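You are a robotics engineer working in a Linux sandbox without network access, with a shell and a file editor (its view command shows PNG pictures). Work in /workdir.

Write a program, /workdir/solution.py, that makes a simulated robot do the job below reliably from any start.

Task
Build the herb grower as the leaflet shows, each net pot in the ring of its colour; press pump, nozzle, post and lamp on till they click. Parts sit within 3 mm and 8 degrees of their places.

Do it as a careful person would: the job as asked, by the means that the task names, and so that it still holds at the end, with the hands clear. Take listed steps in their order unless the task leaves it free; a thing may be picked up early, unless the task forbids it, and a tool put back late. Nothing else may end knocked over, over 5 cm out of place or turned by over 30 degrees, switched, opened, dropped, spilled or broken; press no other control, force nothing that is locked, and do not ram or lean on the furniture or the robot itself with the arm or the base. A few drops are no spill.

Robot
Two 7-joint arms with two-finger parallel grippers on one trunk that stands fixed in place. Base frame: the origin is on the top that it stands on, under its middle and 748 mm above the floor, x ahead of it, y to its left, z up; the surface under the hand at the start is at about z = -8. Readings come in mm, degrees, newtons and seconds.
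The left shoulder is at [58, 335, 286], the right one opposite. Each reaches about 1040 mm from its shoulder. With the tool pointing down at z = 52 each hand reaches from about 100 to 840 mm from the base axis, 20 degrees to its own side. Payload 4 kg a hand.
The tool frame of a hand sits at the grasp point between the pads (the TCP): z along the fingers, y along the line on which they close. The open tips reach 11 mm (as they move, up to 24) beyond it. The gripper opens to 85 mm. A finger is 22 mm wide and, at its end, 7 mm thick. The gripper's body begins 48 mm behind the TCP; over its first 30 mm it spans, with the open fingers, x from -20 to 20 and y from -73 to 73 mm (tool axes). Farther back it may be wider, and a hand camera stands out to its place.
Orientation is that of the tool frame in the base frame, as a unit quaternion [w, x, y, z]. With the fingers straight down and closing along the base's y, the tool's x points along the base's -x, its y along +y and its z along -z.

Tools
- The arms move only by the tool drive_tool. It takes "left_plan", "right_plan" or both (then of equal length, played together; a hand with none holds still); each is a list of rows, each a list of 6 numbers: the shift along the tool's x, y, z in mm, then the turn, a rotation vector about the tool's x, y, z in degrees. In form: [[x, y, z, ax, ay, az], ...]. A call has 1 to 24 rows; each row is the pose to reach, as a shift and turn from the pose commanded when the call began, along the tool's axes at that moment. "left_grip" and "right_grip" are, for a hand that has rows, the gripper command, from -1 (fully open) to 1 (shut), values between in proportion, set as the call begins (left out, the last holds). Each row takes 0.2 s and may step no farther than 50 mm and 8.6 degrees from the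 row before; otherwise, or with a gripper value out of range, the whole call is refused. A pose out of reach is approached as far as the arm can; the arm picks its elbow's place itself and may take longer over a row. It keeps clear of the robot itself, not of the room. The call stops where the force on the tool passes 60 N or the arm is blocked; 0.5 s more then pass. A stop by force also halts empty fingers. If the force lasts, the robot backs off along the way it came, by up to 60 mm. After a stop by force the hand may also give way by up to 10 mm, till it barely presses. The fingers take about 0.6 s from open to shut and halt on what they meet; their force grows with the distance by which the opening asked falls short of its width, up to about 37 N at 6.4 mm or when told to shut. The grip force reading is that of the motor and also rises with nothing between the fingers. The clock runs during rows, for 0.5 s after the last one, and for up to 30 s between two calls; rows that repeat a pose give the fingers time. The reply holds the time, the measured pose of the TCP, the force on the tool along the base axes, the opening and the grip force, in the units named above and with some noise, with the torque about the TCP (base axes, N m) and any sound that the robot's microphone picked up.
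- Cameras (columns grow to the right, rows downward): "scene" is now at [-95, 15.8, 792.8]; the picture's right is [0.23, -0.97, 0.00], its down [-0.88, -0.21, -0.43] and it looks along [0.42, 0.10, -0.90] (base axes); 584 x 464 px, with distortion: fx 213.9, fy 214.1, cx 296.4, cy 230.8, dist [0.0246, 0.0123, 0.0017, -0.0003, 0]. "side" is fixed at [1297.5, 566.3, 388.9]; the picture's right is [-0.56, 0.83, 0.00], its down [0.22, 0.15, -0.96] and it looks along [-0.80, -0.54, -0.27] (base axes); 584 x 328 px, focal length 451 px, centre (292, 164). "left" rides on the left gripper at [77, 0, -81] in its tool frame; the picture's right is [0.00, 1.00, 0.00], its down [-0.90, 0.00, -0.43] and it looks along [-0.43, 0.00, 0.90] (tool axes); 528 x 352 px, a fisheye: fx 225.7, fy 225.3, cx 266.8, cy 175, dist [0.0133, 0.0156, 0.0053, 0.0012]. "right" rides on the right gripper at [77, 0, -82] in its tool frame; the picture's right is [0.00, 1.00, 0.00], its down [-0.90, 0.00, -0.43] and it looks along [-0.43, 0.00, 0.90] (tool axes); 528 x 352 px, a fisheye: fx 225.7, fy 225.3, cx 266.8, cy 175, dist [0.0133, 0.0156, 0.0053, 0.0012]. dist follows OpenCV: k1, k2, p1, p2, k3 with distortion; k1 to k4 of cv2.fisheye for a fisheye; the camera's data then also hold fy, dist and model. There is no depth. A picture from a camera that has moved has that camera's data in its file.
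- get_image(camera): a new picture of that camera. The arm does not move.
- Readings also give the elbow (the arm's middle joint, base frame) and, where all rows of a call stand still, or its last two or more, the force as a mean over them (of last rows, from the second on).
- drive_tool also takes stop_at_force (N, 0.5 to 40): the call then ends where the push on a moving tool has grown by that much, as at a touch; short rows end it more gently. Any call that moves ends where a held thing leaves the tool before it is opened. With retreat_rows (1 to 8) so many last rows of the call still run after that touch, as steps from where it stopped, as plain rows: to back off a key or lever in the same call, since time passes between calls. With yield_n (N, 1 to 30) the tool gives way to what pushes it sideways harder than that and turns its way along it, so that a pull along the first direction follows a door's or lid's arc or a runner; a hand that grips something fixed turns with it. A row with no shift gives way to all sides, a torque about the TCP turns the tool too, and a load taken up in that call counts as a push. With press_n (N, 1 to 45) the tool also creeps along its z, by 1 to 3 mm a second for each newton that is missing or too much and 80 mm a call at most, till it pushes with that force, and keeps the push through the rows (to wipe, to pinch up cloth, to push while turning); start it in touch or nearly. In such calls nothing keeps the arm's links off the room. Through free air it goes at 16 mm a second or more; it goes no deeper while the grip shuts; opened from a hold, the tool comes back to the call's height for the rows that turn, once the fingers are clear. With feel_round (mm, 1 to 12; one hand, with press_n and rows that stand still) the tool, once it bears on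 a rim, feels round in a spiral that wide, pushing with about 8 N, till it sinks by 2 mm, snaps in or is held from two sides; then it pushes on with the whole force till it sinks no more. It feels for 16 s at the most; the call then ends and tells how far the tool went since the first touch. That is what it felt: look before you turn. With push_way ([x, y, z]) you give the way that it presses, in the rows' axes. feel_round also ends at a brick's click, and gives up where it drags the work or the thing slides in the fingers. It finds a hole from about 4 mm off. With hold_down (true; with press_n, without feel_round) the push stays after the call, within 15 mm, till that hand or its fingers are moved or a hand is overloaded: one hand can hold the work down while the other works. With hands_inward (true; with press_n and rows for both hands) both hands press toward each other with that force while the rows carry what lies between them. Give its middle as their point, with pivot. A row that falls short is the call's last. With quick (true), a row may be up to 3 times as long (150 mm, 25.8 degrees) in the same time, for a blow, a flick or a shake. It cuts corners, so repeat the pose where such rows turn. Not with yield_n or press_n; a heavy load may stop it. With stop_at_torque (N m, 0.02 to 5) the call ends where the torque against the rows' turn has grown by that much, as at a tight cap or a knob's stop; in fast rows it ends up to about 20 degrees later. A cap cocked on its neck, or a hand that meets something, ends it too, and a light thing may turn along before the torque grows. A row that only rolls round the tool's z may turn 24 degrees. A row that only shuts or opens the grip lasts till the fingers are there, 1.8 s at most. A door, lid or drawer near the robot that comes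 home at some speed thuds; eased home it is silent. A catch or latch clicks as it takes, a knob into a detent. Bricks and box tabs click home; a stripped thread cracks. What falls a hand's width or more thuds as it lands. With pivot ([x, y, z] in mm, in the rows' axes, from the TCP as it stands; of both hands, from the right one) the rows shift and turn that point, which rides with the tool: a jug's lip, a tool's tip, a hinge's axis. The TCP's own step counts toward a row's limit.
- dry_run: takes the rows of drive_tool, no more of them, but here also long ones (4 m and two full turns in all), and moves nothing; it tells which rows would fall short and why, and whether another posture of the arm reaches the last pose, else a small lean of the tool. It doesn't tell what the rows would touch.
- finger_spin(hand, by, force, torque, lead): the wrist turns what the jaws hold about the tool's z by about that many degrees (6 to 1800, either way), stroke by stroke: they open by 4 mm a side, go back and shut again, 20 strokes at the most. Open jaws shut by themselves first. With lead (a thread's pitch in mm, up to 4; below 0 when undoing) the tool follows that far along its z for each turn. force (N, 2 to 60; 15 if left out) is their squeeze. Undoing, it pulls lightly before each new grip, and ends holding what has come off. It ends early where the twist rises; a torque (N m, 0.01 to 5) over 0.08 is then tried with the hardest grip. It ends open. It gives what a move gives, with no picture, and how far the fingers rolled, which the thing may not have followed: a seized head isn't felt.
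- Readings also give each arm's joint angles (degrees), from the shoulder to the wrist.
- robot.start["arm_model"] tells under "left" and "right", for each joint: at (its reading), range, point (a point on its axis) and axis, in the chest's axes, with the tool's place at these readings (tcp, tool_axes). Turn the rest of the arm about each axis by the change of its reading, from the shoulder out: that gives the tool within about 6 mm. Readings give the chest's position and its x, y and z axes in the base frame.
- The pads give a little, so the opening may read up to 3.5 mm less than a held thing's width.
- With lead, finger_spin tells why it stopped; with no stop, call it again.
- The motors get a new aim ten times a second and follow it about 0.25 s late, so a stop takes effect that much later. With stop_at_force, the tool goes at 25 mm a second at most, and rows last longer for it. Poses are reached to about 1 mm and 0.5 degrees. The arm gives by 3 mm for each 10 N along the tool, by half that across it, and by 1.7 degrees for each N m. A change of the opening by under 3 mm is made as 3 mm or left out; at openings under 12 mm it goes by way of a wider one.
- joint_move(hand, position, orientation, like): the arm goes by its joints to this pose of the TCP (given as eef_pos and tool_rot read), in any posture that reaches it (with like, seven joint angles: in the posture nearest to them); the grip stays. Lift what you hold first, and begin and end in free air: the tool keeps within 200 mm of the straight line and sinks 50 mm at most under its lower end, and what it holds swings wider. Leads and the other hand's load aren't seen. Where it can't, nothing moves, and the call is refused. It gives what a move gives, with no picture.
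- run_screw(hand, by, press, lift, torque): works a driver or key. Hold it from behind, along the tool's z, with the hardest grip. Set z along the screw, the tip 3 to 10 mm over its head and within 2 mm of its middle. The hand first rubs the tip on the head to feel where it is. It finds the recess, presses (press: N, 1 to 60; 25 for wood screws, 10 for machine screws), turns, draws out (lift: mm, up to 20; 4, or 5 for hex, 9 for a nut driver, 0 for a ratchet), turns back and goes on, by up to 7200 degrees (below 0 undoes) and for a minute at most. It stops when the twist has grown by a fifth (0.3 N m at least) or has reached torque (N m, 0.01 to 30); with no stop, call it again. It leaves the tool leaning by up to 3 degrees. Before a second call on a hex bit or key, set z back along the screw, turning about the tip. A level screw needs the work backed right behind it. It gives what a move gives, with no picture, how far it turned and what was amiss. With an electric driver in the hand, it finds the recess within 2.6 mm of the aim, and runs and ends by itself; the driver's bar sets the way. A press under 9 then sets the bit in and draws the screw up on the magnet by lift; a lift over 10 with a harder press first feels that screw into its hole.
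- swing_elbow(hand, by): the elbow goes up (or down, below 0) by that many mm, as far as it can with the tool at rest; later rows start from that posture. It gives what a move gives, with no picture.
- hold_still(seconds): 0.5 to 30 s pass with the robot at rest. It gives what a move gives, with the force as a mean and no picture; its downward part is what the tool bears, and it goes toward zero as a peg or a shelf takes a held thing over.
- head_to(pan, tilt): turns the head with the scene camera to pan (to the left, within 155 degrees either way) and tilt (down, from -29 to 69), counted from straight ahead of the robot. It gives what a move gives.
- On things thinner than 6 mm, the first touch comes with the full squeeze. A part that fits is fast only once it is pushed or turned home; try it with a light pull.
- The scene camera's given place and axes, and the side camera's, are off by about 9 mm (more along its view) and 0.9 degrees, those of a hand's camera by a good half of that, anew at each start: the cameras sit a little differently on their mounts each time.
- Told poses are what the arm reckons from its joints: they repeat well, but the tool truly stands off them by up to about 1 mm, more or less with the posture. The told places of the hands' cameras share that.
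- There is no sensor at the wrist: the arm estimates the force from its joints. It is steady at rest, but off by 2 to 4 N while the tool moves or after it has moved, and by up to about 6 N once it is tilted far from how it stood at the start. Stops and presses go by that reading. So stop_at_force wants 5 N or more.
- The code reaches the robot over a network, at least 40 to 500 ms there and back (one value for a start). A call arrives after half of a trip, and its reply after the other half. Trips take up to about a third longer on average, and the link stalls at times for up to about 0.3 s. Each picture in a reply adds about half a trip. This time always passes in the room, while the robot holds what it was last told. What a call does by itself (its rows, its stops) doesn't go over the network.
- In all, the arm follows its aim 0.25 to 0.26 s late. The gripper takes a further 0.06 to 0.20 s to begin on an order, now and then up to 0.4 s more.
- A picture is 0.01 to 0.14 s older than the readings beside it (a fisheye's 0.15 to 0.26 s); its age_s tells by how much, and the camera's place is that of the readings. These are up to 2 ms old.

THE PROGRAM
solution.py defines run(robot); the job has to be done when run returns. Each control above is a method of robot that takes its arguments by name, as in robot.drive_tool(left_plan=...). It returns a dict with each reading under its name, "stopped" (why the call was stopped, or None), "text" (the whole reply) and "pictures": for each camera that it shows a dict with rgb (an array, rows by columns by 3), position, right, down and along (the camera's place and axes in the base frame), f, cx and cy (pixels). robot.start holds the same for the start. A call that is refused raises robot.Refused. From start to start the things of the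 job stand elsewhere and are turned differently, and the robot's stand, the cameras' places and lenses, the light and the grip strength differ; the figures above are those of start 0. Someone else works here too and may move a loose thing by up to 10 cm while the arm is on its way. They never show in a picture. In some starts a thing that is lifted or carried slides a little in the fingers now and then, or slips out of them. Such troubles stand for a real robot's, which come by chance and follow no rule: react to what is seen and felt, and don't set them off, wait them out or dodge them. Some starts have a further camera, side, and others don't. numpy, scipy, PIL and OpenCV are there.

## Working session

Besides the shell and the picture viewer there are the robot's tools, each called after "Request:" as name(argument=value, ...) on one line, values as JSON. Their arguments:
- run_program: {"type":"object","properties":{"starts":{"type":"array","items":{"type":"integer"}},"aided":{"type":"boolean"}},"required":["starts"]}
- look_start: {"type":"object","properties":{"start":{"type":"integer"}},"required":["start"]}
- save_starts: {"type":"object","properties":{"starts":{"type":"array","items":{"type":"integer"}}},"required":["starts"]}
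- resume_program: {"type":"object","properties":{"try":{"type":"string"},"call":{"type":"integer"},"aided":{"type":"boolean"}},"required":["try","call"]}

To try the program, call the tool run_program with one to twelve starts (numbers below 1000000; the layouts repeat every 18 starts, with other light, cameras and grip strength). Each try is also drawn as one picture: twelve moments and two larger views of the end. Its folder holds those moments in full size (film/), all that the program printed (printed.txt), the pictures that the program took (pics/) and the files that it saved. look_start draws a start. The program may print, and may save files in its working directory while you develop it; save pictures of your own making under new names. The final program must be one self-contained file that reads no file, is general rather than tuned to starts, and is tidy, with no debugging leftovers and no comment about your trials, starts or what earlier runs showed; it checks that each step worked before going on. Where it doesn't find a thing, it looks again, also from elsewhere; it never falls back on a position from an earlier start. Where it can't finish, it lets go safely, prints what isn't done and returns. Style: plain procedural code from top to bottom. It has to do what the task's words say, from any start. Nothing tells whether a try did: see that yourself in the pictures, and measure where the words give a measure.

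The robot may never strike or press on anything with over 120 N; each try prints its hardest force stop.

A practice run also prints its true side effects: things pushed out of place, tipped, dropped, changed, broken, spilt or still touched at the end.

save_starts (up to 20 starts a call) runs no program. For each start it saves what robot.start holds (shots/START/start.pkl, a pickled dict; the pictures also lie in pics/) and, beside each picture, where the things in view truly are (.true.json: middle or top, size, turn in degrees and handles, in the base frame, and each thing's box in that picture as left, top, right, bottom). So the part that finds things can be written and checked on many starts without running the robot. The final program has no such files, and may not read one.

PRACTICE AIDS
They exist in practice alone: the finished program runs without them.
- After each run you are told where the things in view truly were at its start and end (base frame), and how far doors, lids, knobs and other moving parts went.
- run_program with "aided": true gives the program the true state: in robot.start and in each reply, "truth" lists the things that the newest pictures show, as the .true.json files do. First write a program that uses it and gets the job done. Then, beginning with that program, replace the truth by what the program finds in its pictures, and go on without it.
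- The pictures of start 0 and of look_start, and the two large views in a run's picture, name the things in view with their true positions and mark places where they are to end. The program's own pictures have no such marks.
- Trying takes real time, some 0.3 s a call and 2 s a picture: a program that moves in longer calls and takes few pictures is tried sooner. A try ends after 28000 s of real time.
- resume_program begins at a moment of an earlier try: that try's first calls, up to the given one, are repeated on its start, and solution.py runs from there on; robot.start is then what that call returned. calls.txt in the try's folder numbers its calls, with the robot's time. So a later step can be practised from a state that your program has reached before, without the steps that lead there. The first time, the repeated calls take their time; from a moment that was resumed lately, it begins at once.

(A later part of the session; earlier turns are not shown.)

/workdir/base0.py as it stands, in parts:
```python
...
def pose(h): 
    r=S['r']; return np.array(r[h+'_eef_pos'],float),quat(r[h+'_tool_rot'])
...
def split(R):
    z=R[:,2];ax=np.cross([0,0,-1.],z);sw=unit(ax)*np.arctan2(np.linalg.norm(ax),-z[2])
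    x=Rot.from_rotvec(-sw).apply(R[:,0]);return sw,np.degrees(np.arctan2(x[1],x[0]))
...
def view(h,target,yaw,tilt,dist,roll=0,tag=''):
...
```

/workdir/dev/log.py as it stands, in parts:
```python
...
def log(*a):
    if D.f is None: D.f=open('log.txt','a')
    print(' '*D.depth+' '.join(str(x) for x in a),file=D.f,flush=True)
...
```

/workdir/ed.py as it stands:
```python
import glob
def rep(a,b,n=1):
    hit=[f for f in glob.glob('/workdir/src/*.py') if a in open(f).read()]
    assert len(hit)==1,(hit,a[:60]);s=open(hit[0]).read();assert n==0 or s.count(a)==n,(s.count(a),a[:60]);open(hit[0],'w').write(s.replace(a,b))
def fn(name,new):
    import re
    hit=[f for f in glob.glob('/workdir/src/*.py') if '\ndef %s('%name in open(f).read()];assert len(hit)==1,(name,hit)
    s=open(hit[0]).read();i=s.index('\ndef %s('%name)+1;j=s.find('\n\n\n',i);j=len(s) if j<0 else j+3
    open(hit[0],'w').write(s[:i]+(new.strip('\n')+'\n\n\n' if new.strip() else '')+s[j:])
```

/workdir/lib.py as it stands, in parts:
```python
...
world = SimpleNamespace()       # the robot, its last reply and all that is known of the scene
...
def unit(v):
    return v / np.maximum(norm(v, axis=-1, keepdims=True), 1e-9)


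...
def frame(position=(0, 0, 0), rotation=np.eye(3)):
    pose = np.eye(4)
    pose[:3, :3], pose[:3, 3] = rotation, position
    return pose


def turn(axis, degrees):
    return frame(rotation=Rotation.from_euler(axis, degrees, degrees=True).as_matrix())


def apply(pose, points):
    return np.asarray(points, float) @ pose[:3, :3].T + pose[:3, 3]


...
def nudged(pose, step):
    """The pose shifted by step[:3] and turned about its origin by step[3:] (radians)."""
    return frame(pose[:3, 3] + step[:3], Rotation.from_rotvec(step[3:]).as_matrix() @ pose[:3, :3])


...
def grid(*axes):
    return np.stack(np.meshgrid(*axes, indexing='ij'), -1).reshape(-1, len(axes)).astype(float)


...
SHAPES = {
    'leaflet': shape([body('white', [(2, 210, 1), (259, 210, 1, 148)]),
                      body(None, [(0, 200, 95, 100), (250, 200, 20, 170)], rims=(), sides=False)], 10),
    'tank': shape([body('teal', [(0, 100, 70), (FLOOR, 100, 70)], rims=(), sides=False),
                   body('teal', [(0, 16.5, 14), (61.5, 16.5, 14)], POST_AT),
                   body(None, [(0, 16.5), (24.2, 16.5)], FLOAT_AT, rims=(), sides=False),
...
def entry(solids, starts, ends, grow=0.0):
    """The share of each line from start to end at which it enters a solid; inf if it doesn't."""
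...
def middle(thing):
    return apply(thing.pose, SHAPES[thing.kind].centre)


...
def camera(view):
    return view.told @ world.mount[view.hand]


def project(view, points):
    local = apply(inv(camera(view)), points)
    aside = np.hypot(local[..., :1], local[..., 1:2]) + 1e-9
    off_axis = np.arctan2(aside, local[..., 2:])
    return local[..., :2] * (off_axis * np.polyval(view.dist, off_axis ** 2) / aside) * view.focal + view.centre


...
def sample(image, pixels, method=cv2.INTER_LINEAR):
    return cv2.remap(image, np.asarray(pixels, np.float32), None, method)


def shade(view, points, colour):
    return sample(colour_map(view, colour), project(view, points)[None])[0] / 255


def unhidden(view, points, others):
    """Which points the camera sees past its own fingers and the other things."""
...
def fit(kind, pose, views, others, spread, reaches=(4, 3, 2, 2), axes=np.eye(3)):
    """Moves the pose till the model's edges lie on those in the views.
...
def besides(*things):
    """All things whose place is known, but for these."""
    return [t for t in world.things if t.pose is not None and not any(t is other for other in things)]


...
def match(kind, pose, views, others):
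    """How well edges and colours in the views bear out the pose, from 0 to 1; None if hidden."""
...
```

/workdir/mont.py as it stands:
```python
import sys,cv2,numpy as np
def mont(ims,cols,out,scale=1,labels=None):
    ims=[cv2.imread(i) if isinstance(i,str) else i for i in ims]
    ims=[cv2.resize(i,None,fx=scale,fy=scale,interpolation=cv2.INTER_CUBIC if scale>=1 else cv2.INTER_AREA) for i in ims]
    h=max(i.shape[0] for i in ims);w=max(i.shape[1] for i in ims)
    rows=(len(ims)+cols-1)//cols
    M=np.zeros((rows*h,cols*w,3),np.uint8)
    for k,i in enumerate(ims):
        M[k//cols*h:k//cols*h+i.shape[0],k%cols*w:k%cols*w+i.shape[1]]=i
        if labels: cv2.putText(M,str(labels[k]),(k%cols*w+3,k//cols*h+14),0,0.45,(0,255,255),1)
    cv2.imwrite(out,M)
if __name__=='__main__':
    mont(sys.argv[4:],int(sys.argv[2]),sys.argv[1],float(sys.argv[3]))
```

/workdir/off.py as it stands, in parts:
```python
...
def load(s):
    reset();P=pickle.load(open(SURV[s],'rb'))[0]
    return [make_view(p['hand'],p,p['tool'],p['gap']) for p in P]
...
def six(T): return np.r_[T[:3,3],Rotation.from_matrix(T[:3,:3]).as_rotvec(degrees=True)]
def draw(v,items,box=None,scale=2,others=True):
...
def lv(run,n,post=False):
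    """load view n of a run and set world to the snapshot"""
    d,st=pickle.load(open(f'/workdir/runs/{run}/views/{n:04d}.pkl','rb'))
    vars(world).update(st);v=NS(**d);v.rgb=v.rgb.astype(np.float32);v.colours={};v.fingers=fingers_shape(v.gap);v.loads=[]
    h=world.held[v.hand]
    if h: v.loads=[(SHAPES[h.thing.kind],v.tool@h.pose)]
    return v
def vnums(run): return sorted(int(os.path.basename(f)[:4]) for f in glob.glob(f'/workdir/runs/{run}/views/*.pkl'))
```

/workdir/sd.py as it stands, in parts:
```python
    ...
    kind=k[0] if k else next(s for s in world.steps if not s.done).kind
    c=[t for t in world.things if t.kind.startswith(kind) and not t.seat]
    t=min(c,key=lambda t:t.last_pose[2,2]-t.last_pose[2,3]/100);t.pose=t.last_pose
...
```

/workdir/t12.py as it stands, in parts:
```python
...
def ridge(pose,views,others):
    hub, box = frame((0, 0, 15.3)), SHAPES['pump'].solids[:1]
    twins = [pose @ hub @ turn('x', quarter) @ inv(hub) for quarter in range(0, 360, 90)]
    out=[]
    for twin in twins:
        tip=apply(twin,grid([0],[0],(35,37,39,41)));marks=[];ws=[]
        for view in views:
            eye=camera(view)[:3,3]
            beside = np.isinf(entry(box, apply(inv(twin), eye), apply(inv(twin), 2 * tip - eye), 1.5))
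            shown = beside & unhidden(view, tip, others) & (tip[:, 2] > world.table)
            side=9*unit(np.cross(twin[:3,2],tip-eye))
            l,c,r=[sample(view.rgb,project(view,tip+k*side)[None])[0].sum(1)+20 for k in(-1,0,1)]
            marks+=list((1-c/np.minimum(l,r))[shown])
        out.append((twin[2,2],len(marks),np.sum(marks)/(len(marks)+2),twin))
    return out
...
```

View /workdir/v/a.png

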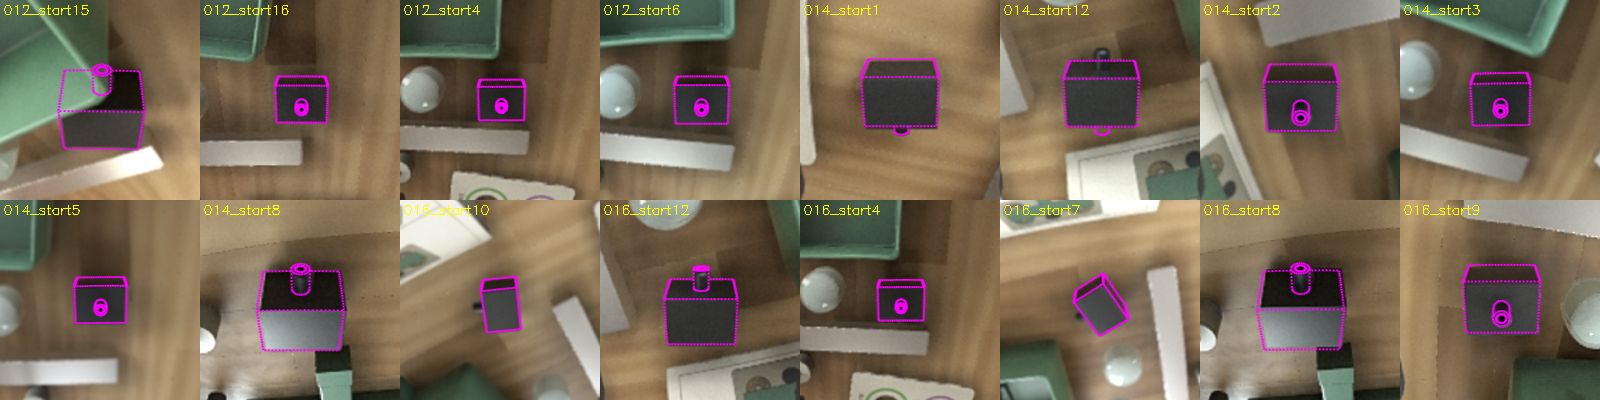

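```bash
cd /workdir && python - <<'E'
s=open('t12.py').read()
s=s.replace("""            l,c,r=[sample(view.rgb,project(view,tip+k*side)[None])[0].sum(1)+20 for k in(-1,0,1)]
            marks+=list((1-c/np.minimum(l,r))[shown])""","""            l,c,r=[np.log(sample(view.rgb,project(view,tip+k*side)[None])[0]+8) for k in(-1,0,1)]
            M=3*np.eye(3)-2.4/3
            a,b=(l-c)@M,(r-c)@M
            w=(300/norm(tip-eye,axis=1))
            marks+=list(((norm(a+b,axis=1)-norm(a-b,axis=1))/2)[shown])""").replace("side=9*","side=8.5*").replace("eye), 1.5))","eye), 1.0))")
s+='''
print('surveys')
'''
open('t12.py','w').write(s)
E
python t12.py | sed 's/(z-\?1 n0 0.00)//g' | paste - -
```

```text
012_start15 (z0 n13 0.63)  (z-0 n17 0.03) 	   close (z0 n0 0.00)  (z-0 n0 0.00) 
012_start16  (z-0 n11 -0.00)  (z0 n14 0.03)	   close  (z-0 n2 0.01)  (z0 n3 -0.02)
012_start4  (z0 n15 0.04)  (z-0 n15 -0.03)	   close  (z0 n2 -0.05)  (z-0 n3 -0.00)
012_start6  (z0 n14 0.06)  (z-0 n14 -0.04)	   close  (z0 n2 0.00)  (z-0 n3 0.03)
014_start1 (z-0 n19 0.70)  (z0 n18 -0.01) 	   close (z-0 n0 0.00)  (z0 n3 0.01) 
014_start12 (z0 n8 0.00)  (z-0 n14 0.47) 	   close (z0 n0 0.00)  (z-0 n3 0.53) 
014_start2  (z-0 n14 -0.01)  (z0 n14 -0.03)	   close  (z-0 n0 0.00)  (z0 n2 0.01)
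014_start3  (z0 n11 0.01)  (z-0 n14 -0.01)	   close  (z0 n3 -0.03)  (z-0 n1 -0.04)
014_start5  (z0 n14 0.01)  (z-0 n12 -0.03)	   close  (z0 n2 -0.01)  (z-0 n3 0.02)
014_start8 (z-0 n14 0.74)  (z0 n17 0.00) 	   close (z-0 n0 0.00)  (z0 n0 0.00) 
016_start10  (z-0 n4 0.01)  (z0 n4 0.40)	   close  (z-0 n4 0.01)  (z0 n4 0.72)
016_start12 (z-0 n14 0.53)  (z0 n4 -0.01) 	   close (z-0 n2 0.50)  (z0 n0 0.00) 
016_start4  (z-0 n15 -0.05)  (z0 n16 0.05)	   close  (z-0 n3 -0.02)  (z0 n2 -0.06)
016_start7  (z-0 n11 0.53)  (z0 n10 -0.08)	   close  (z-0 n2 0.38)  (z0 n4 -0.01)
016_start8 (z-0 n14 0.72)  (z0 n17 -0.00) 	   close (z-0 n0 0.00)  (z0 n0 0.00) 
016_start9  (z-0 n12 -0.01)  (z0 n13 0.03)	   close  (z-0 n0 0.00)  (z0 n3 0.03)
surveys	
```

```bash
cd /workdir && cp -r src old/src16 && python - <<'E'
from ed import *
fn('outlet_turned','''
def outlet_turned(pose, views, others):
    """The pump looks alike from four sides. Turns its pose to the side on which the outlet shows."""
    hub, box = frame((0, 0, 15.3)), SHAPES['pump'].solids[:1]
    choices = []
    for quarter in range(0, 360, 90):
        twin = pose @ hub @ turn('x', quarter) @ inv(hub)
        tip = apply(twin, grid([0], [0], (35, 37, 39, 41)))
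        marks = 2 * [-1 if twin[2, 2] < -0.9 else 0.25 if quarter == 0 else 0.1 + 0.1 * twin[2, 2]]
        for view in views:
            eye = camera(view)[:3, 3]
            beside = np.isinf(entry(box, apply(inv(twin), eye), apply(inv(twin), 2 * tip - eye), 1))
            aside = 8.5 * unit(np.cross(twin[:3, 2], tip - eye))
            rgb = np.log(sample(view.rgb, project(view, np.array([tip, tip - aside, tip + aside]))) + 8)
            left, right = (rgb[1:] - rgb[0]) @ (3 * np.eye(3) - 0.8)
            contrast = (norm(left + right, axis=1) - norm(left - right, axis=1)) / 2
            marks += list(contrast[beside & unhidden(view, tip, others)])
        choices.append((np.mean(marks), twin))
    return max(choices, key=lambda choice: choice[0])[1]
''')
E
for r in 4 7 8 9 10 12; do echo "## $r"; python tr.py 016_$r | cut -c1-230 | head -32; done
```

```text
## 4
37 pump: L c0.1 w42 [426 135 35 y-90]>seat; STOP row 13 (left hand): the held thing left the tool; <put False; >search pump
57 pump: R c7.8 w42 [505 -15 35 |2 31 y-4]>[589 -426 27 |-52 30 y-120]; DROP [496 -99 111 |32 78 y46]; <put False; >search pump
140 nozzle: R c0.2 w28 [638 -20 38 y41]>seat; DROP [593 -20 87 y-9]; HEARD thud, thud, thud, thud; <put False; >search nozzle
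162 nozzle: L c0.9 w28 [340 472 112 |5 -2 y70]>seat; >search nozzle; <take False
173 nozzle: L c3.0 w28 [35 556 93 |-69 0 y90]>seat; >search nozzle; >untwist; <take False
191 nozzle: L c0.2 w28 [465 740 49 |3 3 y130]>seat; >search nozzle; <take False
209 nozzle: L c4.9 w28 [738 321 43 |-24 -15 y-56]>[564 525 32 |-45 0 y90]; >search nozzle; <take False
227 nozzle: L c7.9 w28 [517 736 41 |5 -30 y29]>[564 525 32 |-45 0 y90]; >search nozzle; <take False
245 nozzle: L c5.5 w28 [670 447 104 |-29 -1 y-89]>[564 525 32 |-45 0 y90]; >search nozzle; <take False
258 nozzle: L c2.2 w28 [281 558 92 |30 66 y-22]>seat; >search nozzle; <take False; STOP GAVE UP nozzle; END calls 274 clock 607.0 real 814 cpu 128
## 7
0 survey: >untwist
37 pump: >drag; >search pump
52 pump: R c10.3 w42 [347 170 27 y123]>[510 -371 27 y-90]; DROP [410 7 100 |72 -53 y144]; <put False; >search pump
138 nozzle: L c0.5 w28 [579 134 35 y40]>seat; DROP [578 133 84 y-1]; <put False; >search nozzle
186 float: L c0.3 w8 [432 297 84 y-20]>seat; DROP [434 33 56 y20]; load 0.72 d[-3,0,0] r[0,-5,0]; retry
278 red pot: L c0.5 w35 [583 217 55 y-82]>seat; DROP [471 125 85 y22]; <put False; >search red pot
405 pellet: R c0.5 w23 [638 -89 61 y-20]>seat; DROP [626 -71 84 y22]; <put False; >search pellet
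539 cap: R c1.3 w34 [626 -30 29 y-52]>seat; DROP [614 -22 83 y10]; HEARD thud; <put False; >search cap
560 cap: R c0.9 w34 [313 118 101 |2 2 y-35]>seat; >search cap; <take False
573 cap: >search cap
  x 4
629 cap: >search cap; STOP GAVE UP cap
685 lamp: L c3.5 w25 [393 405 26 y14]>seat; END calls 709 clock 1361.4 real 1750 cpu 198
## 8
0 survey: >untwist
37 pump: R c13.3 w42 [378 346 28 |2 -30 y-176]>[453 -262 28 |-26 15 y60]; STOP row 5 (right hand): the held thing left the tool; <take False; >search pump
166 filter: L c0.8 w34 [620 301 40 y21]>seat; DROP [557 107 86 y-40]; <put False; >search filter
205 filter: R c1.6 w34 [450 -268 38 y30]>seat; load 0.79 d[1,0,0] r[0,7,0]; <sits_right filter False 0.24 0.73; <sits_right filter False 0.39 0.67
238 filter: R c2.8 w34 [518 -1 46 |-7 -1 y103]>seat; load 0.23 d[0,0,0] r[0,0,0]; <put False
248 filter: R c0.9 w34 hand>seat; load 0.31 d[0,0,0] r[0,0,0]; retry; <put False
295 filter: R c1.7 w34 hand>seat; load 0.63 d[-2,0,-1] r[0,-10,0]; retry
316 deck: L c4.0 w10 [238 374 39 |3 30 y-6]>seat; >search tank; <put False
356 purple pot: R c0.5 w35 [617 -142 58 y-31]>seat; DROP [496 -43 94 y70]; <put False; >search purple pot
378 red pot: L c0.5 w35 [604 218 58 y-47]>seat; DROP [546 159 88 y-34]; <put False; >search red pot
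401 red pot: >drag; >search red pot
492 pellet: L c0.0 w23 [519 274 64 y-74]>seat; load 0.74 d[1,1,-4] r[0,4,0]; retry; <put False
551 pellet: L c1.8 w23 hand>seat; load 0.69 d[-4,0,-2] r[0,-10,0]; load 0.76 d[4,0,1] r[0,8,0]; retry; <sits_right pellet False 0.20 0.27; <sits_right pellet False 0.25 0.29
619 pellet: L c0.1 w23 [642 53 64 y-14]>seat; DROP [541 -6 97 y65]; <put False; >search pellet
641 pellet: R c0.8 w23 [663 -78 64 y108]>seat; retry; HEARD thud; <sits_right pellet False 0.24 0.33; <sits_right pellet False 0.25 0.28
710 pellet: R c0.4 w23 [694 -158 64 y-82]>seat; DROP [612 -111 88 y50]; <put False; >search pellet
750 pellet: R c0.0 w23 [597 -387 62 y-90]>seat; retry; <put False
789 pellet: R c2.8 w23 hand>seat; load 0.74 d[-5,0,7] r[0,0,0]; load 0.77 d[-2,0,4] r[0,1,0]; HEARD thud; <sits_right pellet False 0.24 0.32; <sits_right pellet False 0.25 0.32; STOP GAVE UP pellet
812 pellet: R c7.2 w23 [475 -166 31 |-10 -10 y131]>[636 -279 37 |75 0 y90]; DROP [600 -243 91 |-23 -14 y94]; <put False; >search pellet
837 pellet: R c7.4 w23 [449 -414 28 |9 43 y-12]>[510 -397 47 |45 0 y90]; load 0.82 d[2,1,1] r[0,7,0]
854 pellet: R c0.0 w23 [510 -381 73 y-20]>seat; <take False
857 pellet: R c0.0 w23 [514 -386 73 y-23]>seat; >search pellet; <take False
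876 pellet: R c0.0 w23 [512 -385 73 y3]>seat; >search pellet; <take False
894 pellet: R c0.0 w23 [513 -385 73 y-41]>seat; >search pellet; <take False
913 pellet: R c0.0 w23 [513 -386 73 y22]>seat; >search pellet; <take False
931 pellet: R c0.0 w23 [512 -385 73 y-59]>seat; >search pellet; <take False; STOP GAVE UP pellet
950 pellet: R c0.0 w23 [512 -385 73 y50]>seat; >search pellet; <take False
969 pellet: R c0.0 w23 [514 -384 73 y-79]>seat; >search pellet; <take False
988 pellet: R c0.0 w23 [512 -386 73 y92]>seat; >search pellet; <take False
1008 pellet: R c0.0 w23 [512 -384 73 y-101]>seat; >search pellet; <take False
1027 pellet: R c0.2 w23 [512 -385 73 y-123]>seat; >search pellet; <take False
1046 pellet: R c0.0 w23 [512 -384 73 y69]>seat; >search pellet; <take False
## 9
35 pump: R c2.3 w42 [382 218 28 y107]>seat; DROP [426 167 81 y-18]; <put False; >search pump
58 pump: >drag; >search pump
  x 5
175 pump: R c8.0 w32 [480 126 34 |15 3 y-79]>[600 -331 19 |75 0 y90]; <take False; STOP GAVE UP pump; END calls 178 clock 515.9 real 762 cpu 156
## 10
36 pump: >drag; >search pump
51 pump: L c8.3 w42 [328 159 21 |29 -7 y-104]>[445 -238 19 |-52 30 y-120]; STOP row 6 (left hand): the held thing left the tool; <take False; >search pump
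71 pump: L c8.5 w42 [325 161 21 |29 -6 y-102]>[409 -342 19 |-52 30 y-120]; DROP [360 -22 96 |54 -14 y-23]; HEARD thud; <put False; >search pump
92 pump: L c5.4 w42 [311 -57 33 |-5 5 y31]>[532 -276 22 |0 -45 y0]; >search pump; <take False
105 pump: L c8.5 w42 [319 -52 29 |-25 38 y-149]>seat; >search pump; <take False
124 pump: L c14.5 w42 [317 -52 29 |-23 32 y-148]>[434 -246 26 |0 -15 y180]; >search pump; <take False
144 pump: >drag; >search pump
164 pump: >drag; >search pump; STOP GAVE UP pump; END calls 180 clock 459.1 real 662 cpu 133
## 12
37 pump: L c14.5 w42 [370 -6 25 y-4]>[303 -25 25 y-90]; DROP [346 -5 98 |13 89 y82]; HEARD thud; <put False; >search pump
146 float: R c0.8 w8 [625 1 82 y-20]>seat; DROP [624 1 82 y0]; <take False; >search float
166 float: >drag; >search float
203 float: R c7.2 w27 [531 -551 20 |-41 23 y-120]>[507 -583 20 |22 -39 y-150]; <take False
207 float: R c7.3 w27 [523 -546 20 |-40 24 y-121]>[498 -577 20 |22 -39 y-150]; HEARD thud STOP row 6 (right hand): the held thing left the tool; <take False; >search float
281 deck: R c0.6 w10 [254 188 31 y-175]>seat; DROP [311 84 196 y-138]; HEARD thud; <put False; >search deck
306 deck: R c0.1 w10 [366 100 34 |0 -1 y122]>seat; >search deck; <take False
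  x 1
336 deck: L c1.5 w10 [367 97 35 |6 4 y-58]>seat; >search deck; <take False
352 deck: R c3.7 w10 [366 99 34 |0 -1 y-58]>[495 -436 31 y90]; >search deck; <take False
370 deck: R c3.8 w10 [361 107 36 |-26 -16 y122]>seat; >search deck; <take False
387 deck: R c4.1 w10 [366 100 34 |0 -1 y122]>seat; >search deck; <take False
404 deck: R c4.5 w10 [371 92 36 |25 15 y-58]>[258 168 33 |-15 -26 y150]; >search deck; <take False; STOP GAVE UP deck; END calls 417 clock 989.4 real 1166 cpu 145
```

```bash
cd /workdir && sed -i 's/if t.kind.startswith(kind) and not t.seat\]/if t.kind.startswith(kind) and not t.seat] or [t for t in world.things if t.kind.startswith(kind)]/' sd.py && python sd.py 4 200 22 016_12:306:deck 016_10:92:pump 016_8:378:purple 016_9:58:pump 016_9:175:pump 016_8:401:red 016_12:166:float 016_8:238:filter
```

```text
(no output)
```

View /workdir/v/a.png

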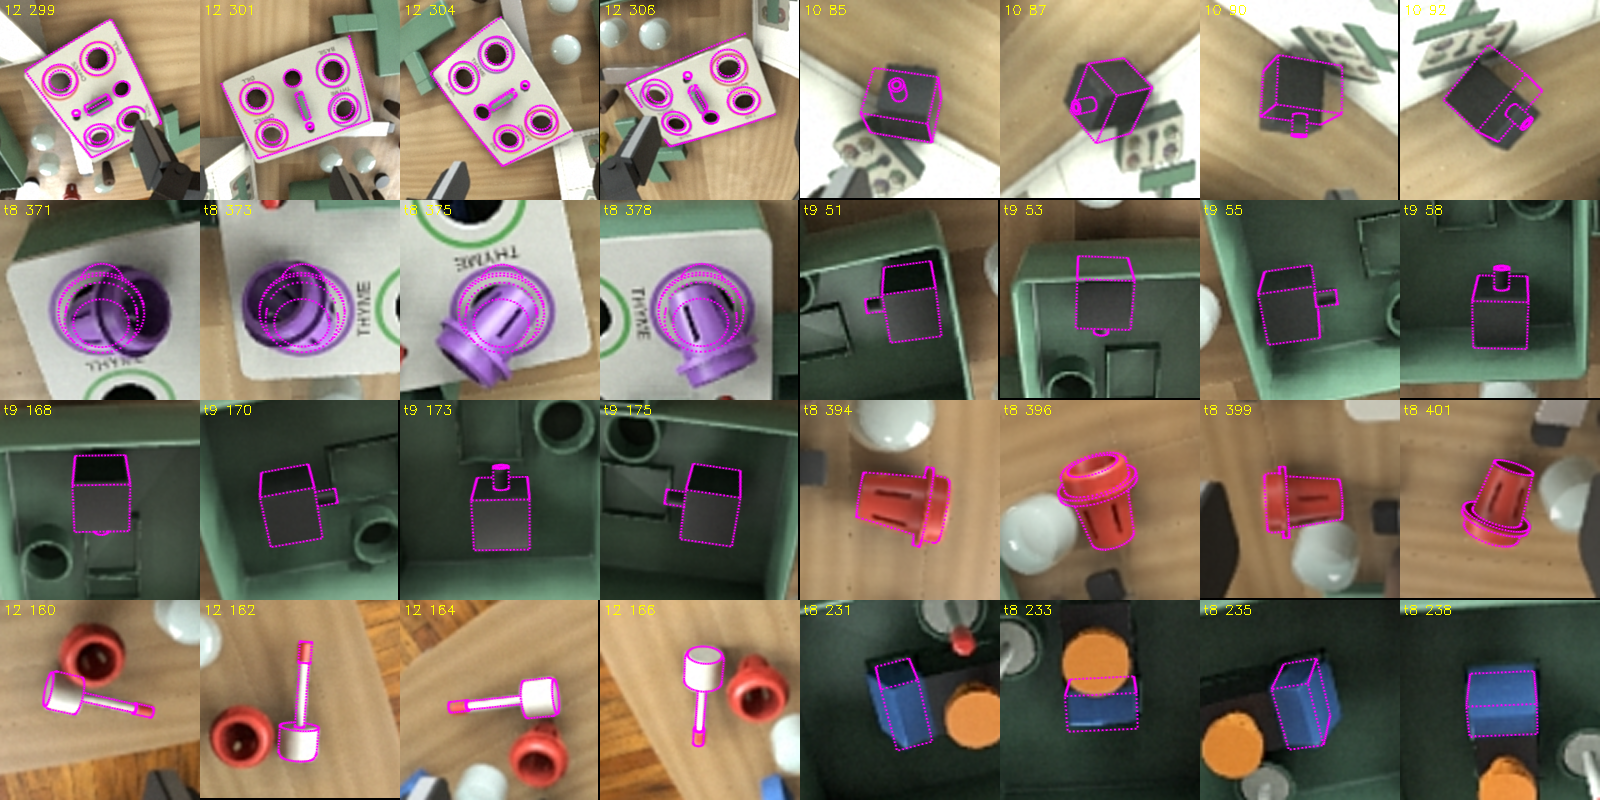

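```bash
cd /workdir && cat >> off.py <<'E'
def case(a):
    """views before an install state, the state, and the thing of that kind"""
    run,n,kind=a.split(':');run=run.replace('_','_start');n=int(n)
    sts=sorted(int(f[-8:-4]) for f in glob.glob(f'runs/{run}/states/*.pkl'));p=max([0]+[s for s in sts if s<n])
    vs=[lv(run,x) for x in vnums(run) if p<x<=n]
    vars(world).update(pickle.load(open(f'runs/{run}/states/{n:04d}.pkl','rb'))[0])
    c=[t for t in world.things if t.kind.startswith(kind) and not t.seat] or [t for t in world.things if t.kind.startswith(kind)]
    t=min(c,key=lambda t:t.last_pose[2,2]-t.last_pose[2,3]/100);t.pose=t.last_pose
    return t,[v for v in vs if unhidden(v,middle(t)[None],[])[0]][-4:]
def crops(t,vs,size=200,margin=22):
    ims=[]
    for v in vs:
        c=project(v,middle(t));r=SHAPES[t.kind].radius*225/norm(camera(v)[:3,3]-middle(t))+margin;c=np.clip(c,r,np.array([528,352])-r)
        ims.append(draw(v,[t],np.r_[c-r,c+r].astype(int).clip(0),size))
    return ims
E
cat > t13.py <<'E'
from off import *
ims=[]
for a in '016_12:306:deck 016_10:92:pump 016_8:378:purple 016_8:238:filter 016_9:58:pump 016_8:401:red 016_12:166:float 016_4:57:pump'.split():
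    t,vs=case(a);k=t.kind;m=SHAPES[k];o=besides(t);hub=frame(m.centre)
    rng=np.random.default_rng(0);C=[(match(k,t.pose,vs,o) or 0,t.pose)];t0=time.time();hist=[]
    for i in range(120):
        C.sort(key=lambda c:-c[0]);p=C[min(len(C)-1,int(rng.exponential(1.5)))][1]
        s=nudged(p@hub,rng.normal(size=6)*np.repeat((4,10/m.radius),3))@inv(hub)
        p=fit(k,s,vs,o,np.array([10,10,10,30,30,30]),(7,5,4,3));p=fit(k,p,vs,o,np.array([10,10,10,30,30,30]),(3,2,2))
        C.append((match(k,p,vs,o) or 0,p));hist.append(C[-1][0])
    b=max(C,key=lambda c:c[0]);print(a,'was %.2f'%(match(k,t.pose,vs,o) or 0),np.maximum.accumulate(hist)[4::10],'t %.1f'%(time.time()-t0),six(b[1]).round())
    t.pose=b[1];ims+=crops(t,vs)
mont(ims,8,'v/a.png',1)
E
python t13.py
```

```text
016_12:306:deck was 0.40 [0.82 0.82 0.82 0.82 0.82 0.82 0.82 0.82 0.82 0.82 0.82 0.82] t 11.4 [ 365.  100.    4.    3.  -11. -148.]
016_10:92:pump was 0.37 [0.28 0.28 0.33 0.33 0.33 0.33 0.34 0.36 0.36 0.36 0.36 0.36] t 5.1 [296. -67.   6. -48.  25. -55.]
016_8:378:purple was 0.42 [0.48 0.5  0.5  0.51 0.51 0.51 0.51 0.51 0.51 0.51 0.51 0.51] t 6.1 [476. -36.  50.  53.  15. 144.]
016_8:238:filter was 0.46 [0.77 0.77 0.78 0.78 0.78 0.78 0.78 0.79 0.79 0.79 0.79 0.79] t 4.1 [519. -13.   8. -24.  21. 102.]
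016_9:58:pump was 0.52 [0.62 0.62 0.62 0.62 0.62 0.62 0.62 0.62 0.62 0.62 0.62 0.62] t 4.8 [455. 170.  19.  62.  76. -61.]
016_8:401:red was 0.65 [0.68 0.68 0.68 0.68 0.68 0.68 0.69 0.69 0.69 0.69 0.69 0.69] t 5.8 [563. 228.  10. -18.  74. -15.]
016_12:166:float was 0.69 [0.69 0.69 0.69 0.69 0.69 0.69 0.69 0.69 0.69 0.69 0.69 0.69] t 5.5 [631.  32.   7. -41.  94.  80.]
016_4:57:pump was 0.39 [0.36 0.36 0.39 0.39 0.39 0.39 0.39 0.39 0.39 0.39 0.39 0.39] t 5.1 [477. -13.  22.  72.  67.  67.]
```

View /workdir/v/a.png

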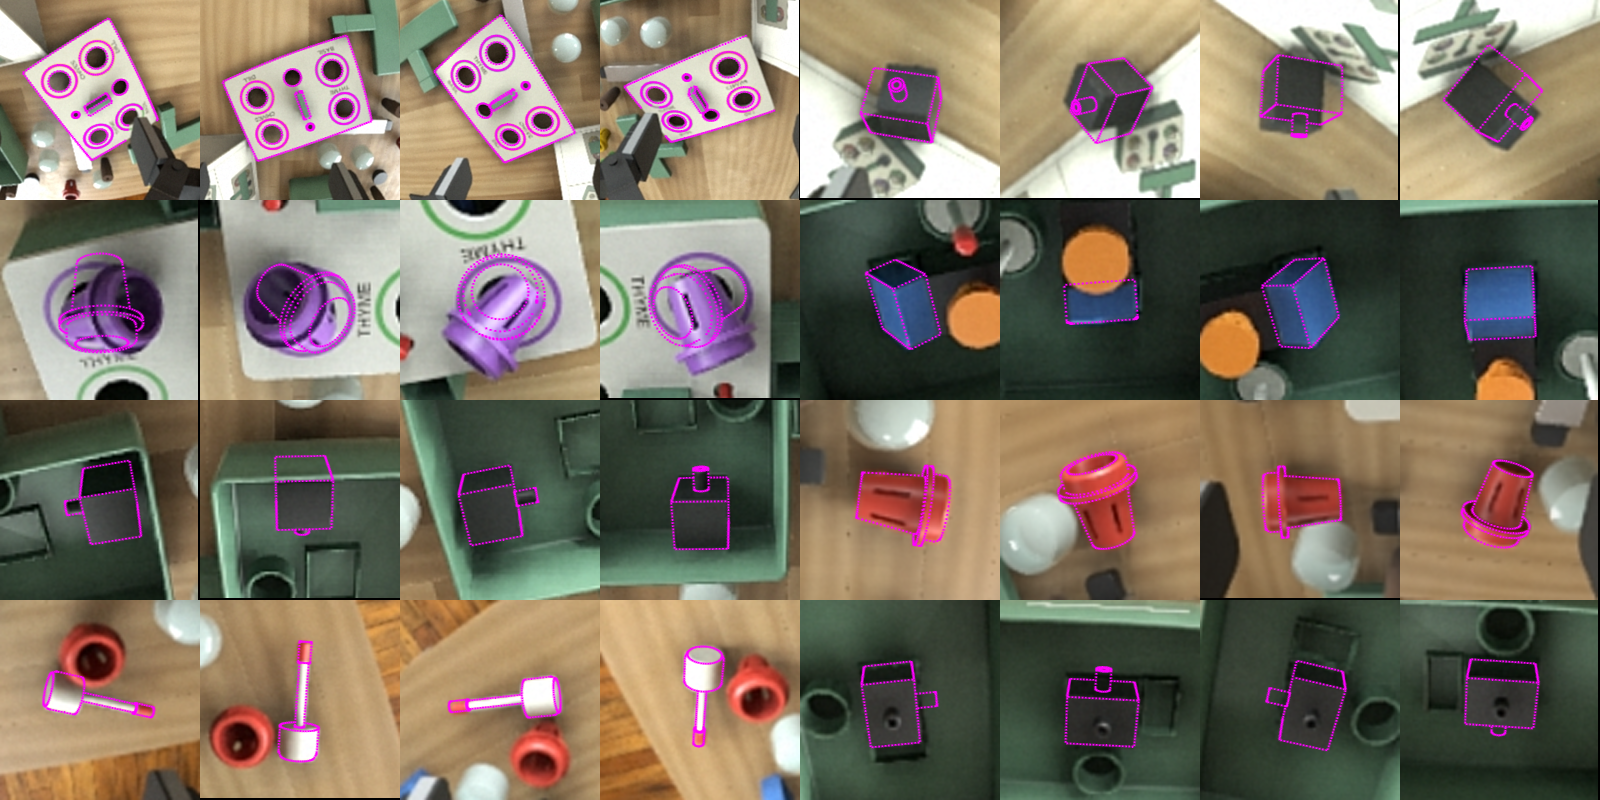

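```bash
cd /workdir && cat > t13.py <<'E'
from off import *
ims=[]
def heart(kind,centre,views,others):
    model=SHAPES[kind];steps=np.arange(-36,37,3);points=centre+grid(steps,steps,steps)
    full=np.prod([np.where(unhidden(v,points,others),shade(v,points,next(iter(model.skins))),0.6) for v in views],axis=0)
    return points[ndimage.gaussian_filter((full*(points[:,2]>world.table)).reshape(3*[len(steps)]),3.5,mode='constant').argmax()]
for a in '016_12:306:deck 016_10:92:pump 016_8:378:purple 016_8:238:filter 016_10:124:pump 016_10:164:pump 016_12:166:float 016_4:57:pump'.split():
    t,vs=case(a);k=t.kind;m=SHAPES[k];o=besides(t);hub=frame(m.centre)
    rng=np.random.default_rng(0);C=[(match(k,t.pose,vs,o) or 0,t.pose)];t0=time.time();hist=[]
    h=heart(k,middle(t),vs,o)
    for i in range(120):
        C.sort(key=lambda c:-c[0]);p=C[min(len(C)-1,int(rng.exponential(1.5)))][1]
        s=nudged(p@hub,rng.normal(size=6)*np.repeat((4,10/m.radius),3))@inv(hub)
        if i<80 and not m.large: s=frame(h,Rotation.random(random_state=rng).as_matrix())@inv(hub)
        p=fit(k,s,vs,o,np.array([3,3,3,30,30,30]),(7,5,4,3));p=fit(k,p,vs,o,np.array([10,10,10,30,30,30]),(4,3,2,2))
        C.append((match(k,p,vs,o) or 0,p));hist.append(C[-1][0])
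    b=max(C,key=lambda c:c[0]);print(a,'was %.2f'%(match(k,t.pose,vs,o) or 0),np.maximum.accumulate(hist)[9::10],'t %.1f'%(time.time()-t0),six(b[1]).round(),(apply(b[1],m.centre)-h).round())
    t.pose=b[1]
    if k=='pump': t.pose=outlet_turned(t.pose,vs,o);print(match(k,t.pose,vs,o))
    ims+=crops(t,vs)
mont(ims,8,'v/a.png',1)
E
python t13.py
```

```text
016_12:306:deck was 0.40 [0.82 0.82 0.82 0.82 0.82 0.82 0.82 0.82 0.82 0.82 0.82 0.82] t 12.5 [ 365.  100.    4.    3.  -11. -148.] [-19. -12.  -4.]
016_10:92:pump was 0.37 [0.41 0.41 0.44 0.44 0.44 0.44 0.44 0.44 0.67 0.67 0.7  0.7 ] t 5.3 [304. -68.  30. -38. 138.  10.] [ 5.  2. -6.]
0.6968362943733099
016_8:378:purple was 0.42 [0.44 0.45 0.45 0.48 0.48 0.48 0.48 0.48 0.49 0.49 0.53 0.55] t 7.2 [506. -30.  97. 123. 118. -31.] [20. -5. -8.]
016_8:238:filter was 0.46 [0.43 0.43 0.5  0.78 0.78 0.78 0.78 0.78 0.79 0.79 0.79 0.79] t 4.4 [517.   2.  36. 125. -97.  30.] [-0. -1. -3.]
016_10:124:pump was 0.34 [0.35 0.35 0.43 0.43 0.43 0.43 0.43 0.43 0.43 0.44 0.44 0.44] t 5.2 [320. -59.  30. 157.  48. -52.] [-2.  1. -9.]
0.44428794277355665
016_10:164:pump was 0.43 [0.64 0.64 0.64 0.64 0.64 0.64 0.64 0.64 0.64 0.64 0.64 0.65] t 5.1 [ 306.  -68.   27. -155.  -45.  -46.] [ 4.  3. -7.]
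0.6534491764739548
016_12:166:float was 0.69 [0.13 0.21 0.21 0.21 0.22 0.22 0.22 0.22 0.69 0.69 0.69 0.69] t 5.8 [631.  32.   7. -68.  66.  47.] [ 3. 27. -6.]
016_4:57:pump was 0.39 [0.22 0.28 0.28 0.28 0.28 0.28 0.3  0.3  0.46 0.46 0.56 0.56] t 5.8 [491. -15.   6.   2.   2.  85.] [-6.  0. -6.]
0.5576147791221101
```

View /workdir/v/a.png

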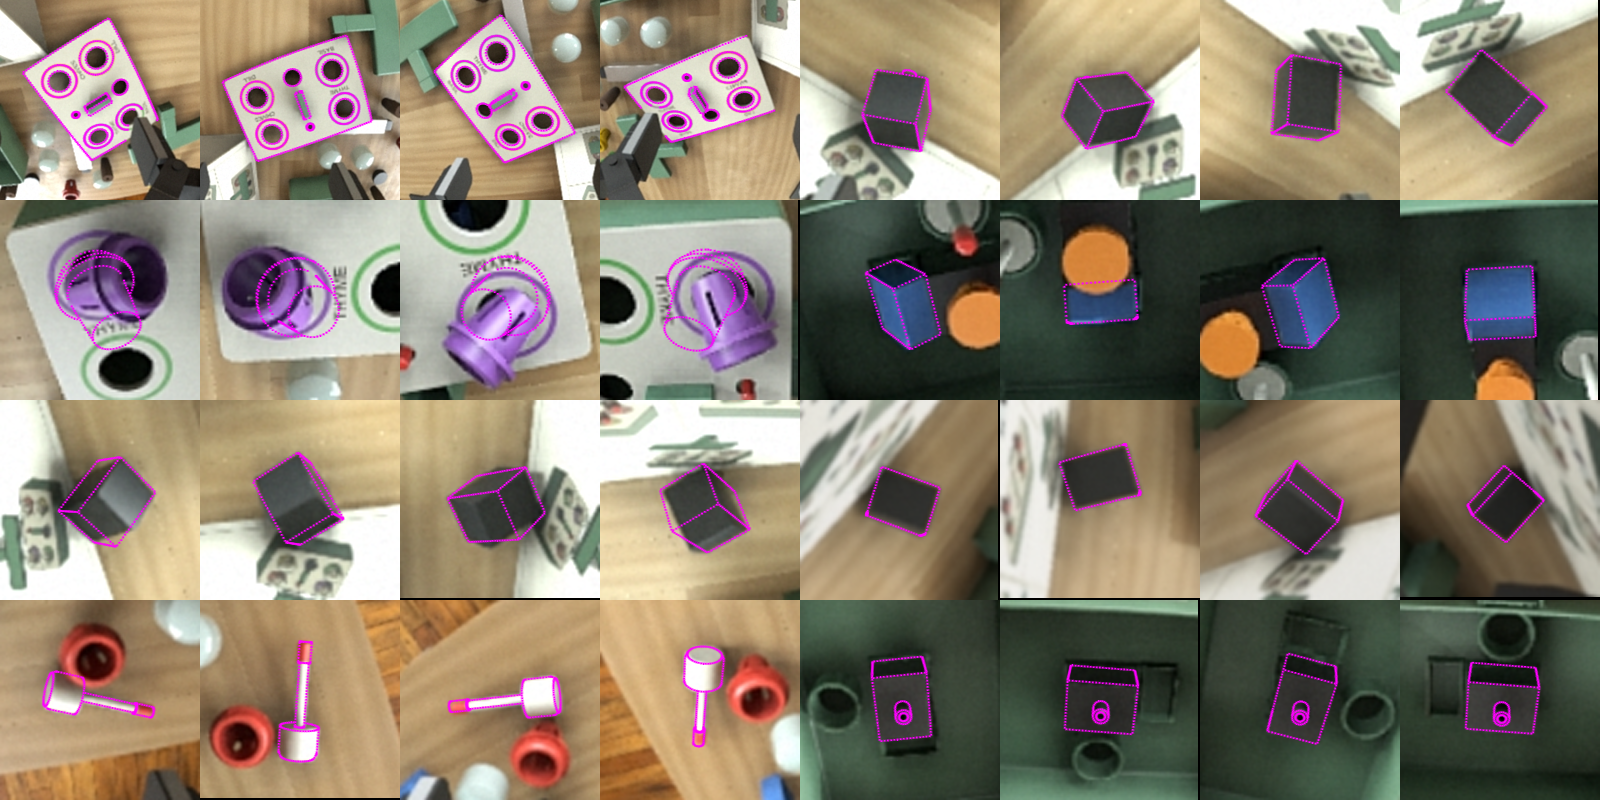

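```bash
cd /workdir && cat > t13.py <<'E'
from off import *
ims=[]
def leaning(kind, pose, views, others):
    """A fallen part may lean on something. Tries all attitudes near the pose, by colour and then by edges."""
    model, chance = SHAPES[kind], np.random.default_rng(0)
    hub, centre, steps = frame(model.centre), apply(pose, model.centre), np.arange(-24, 25)
    cell = (model.radius + 30) / 24
    points = centre + cell * grid(steps, steps, steps)
    fill = np.mean([np.concatenate([unhidden(view, p, others) * (shade(view, p, next(iter(model.skins))) - 0.5) for p in np.array_split(points,7)]) for view in views], 0)
    fill = np.where(points[:, 2] > world.table, fill, -0.5).reshape(49, 49, 49) + 0.5
    probes = 0.9 * (chance.permutation(model.points)[:100] - model.centre)

    def filled(places, turns):
        spots = (places - centre)[:, None] + probes @ turns.as_matrix().transpose(0, 2, 1)
        return (ndimage.map_coordinates(fill, spots.T / cell + 24, order=1)**2).mean(0)

    places, turns = centre + chance.normal(0, 10, (300, 3)), Rotation.random(300, chance)
    scores = filled(places, turns)
    for size in np.geomspace(8, 1, 80):
        p2=places+chance.normal(0,size/2,(300,3));t2=Rotation.from_rotvec(chance.normal(0,size/model.radius,(300,3)))*turns
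        s2=filled(p2,t2);b=s2>scores
        places[b]=p2[b];turns=Rotation.from_quat(np.where(b[:,None],t2.as_quat(),turns.as_quat()));scores[b]=s2[b]
    C=[]
    starts=[frame(places[i],turns[i].as_matrix())@inv(hub) for i in np.argsort(-scores)[:120:3]]
    starts+=[nudged(pose@hub,chance.normal(size=6)*np.repeat((3,8/model.radius),3))@inv(hub) for _ in range(15)]+[pose]
    for s in starts:
        p=fit(kind,s,views,others,np.array([3,3,3,15,15,15]),(5,4,3));p=fit(kind,p,views,others,np.array([3,3,3,15,15,15]),(3,2,2))
        f=filled(apply(p,model.centre)[None],Rotation.from_matrix(p[None,:3,:3]))[0]/scores.max()
        C.append(((match(kind,p,views,others) or 0),f,p))
    return C
for a in '016_12:306:deck 016_10:92:pump 016_8:378:purple 016_8:238:filter 016_10:124:pump 016_8:401:red 016_12:166:float 016_4:57:pump'.split():
    t,vs=case(a);k=t.kind;m=SHAPES[k];o=besides(t);t0=time.time()
    C=leaning(k,t.pose,vs,o);I=np.argsort([-c[0]*c[1] for c in C]);b=C[I[0]]
    print(a,'was %.2f'%(match(k,t.pose,vs,o) or 0),' '.join('%d:%.2f/%.2f'%(i,*C[i][:2]) for i in I[[0,1,2,5,10,20,30]]),'t %.1f'%(time.time()-t0))
    t.pose=b[2]
    if k=='pump': t.pose=outlet_turned(t.pose,vs,o)
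    ims+=crops(t,vs)
mont(ims,8,'v/a.png',1)
E
python t13.py
```

```text
016_12:306:deck was 0.40 55:0.82/0.87 40:0.82/0.87 51:0.82/0.87 42:0.47/0.84 50:0.33/0.74 22:0.22/0.78 10:0.18/0.84 t 4.5
016_10:92:pump was 0.37 1:0.68/0.91 4:0.37/0.99 25:0.38/0.94 6:0.33/0.98 28:0.30/0.96 24:0.25/0.97 19:0.24/0.96 t 3.3
016_8:378:purple was 0.42 0:0.77/1.00 1:0.77/0.99 5:0.77/0.99 10:0.76/0.97 6:0.65/0.97 16:0.45/0.87 13:0.42/0.89 t 4.3
016_8:238:filter was 0.46 26:0.79/0.93 45:0.79/0.93 28:0.78/0.92 18:0.76/0.87 22:0.65/0.80 23:0.40/0.90 1:0.38/0.82 t 3.1
016_10:124:pump was 0.34 13:0.43/0.95 10:0.38/0.98 55:0.34/0.91 31:0.31/0.93 33:0.29/0.92 0:0.23/0.99 49:0.26/0.83 t 3.0
016_8:401:red was 0.65 11:0.68/0.97 14:0.67/0.98 12:0.68/0.97 5:0.67/0.96 7:0.68/0.95 53:0.60/0.95 22:0.36/0.91 t 3.3
016_12:166:float was 0.69 28:0.64/0.79 55:0.69/0.73 53:0.65/0.72 52:0.53/0.70 49:0.41/0.58 36:0.22/0.80 14:0.16/0.94 t 3.1
016_4:57:pump was 0.39 51:0.39/0.75 55:0.39/0.75 0:0.30/0.96 46:0.34/0.75 34:0.21/0.96 30:0.19/0.97 5:0.17/0.99 t 3.5
```

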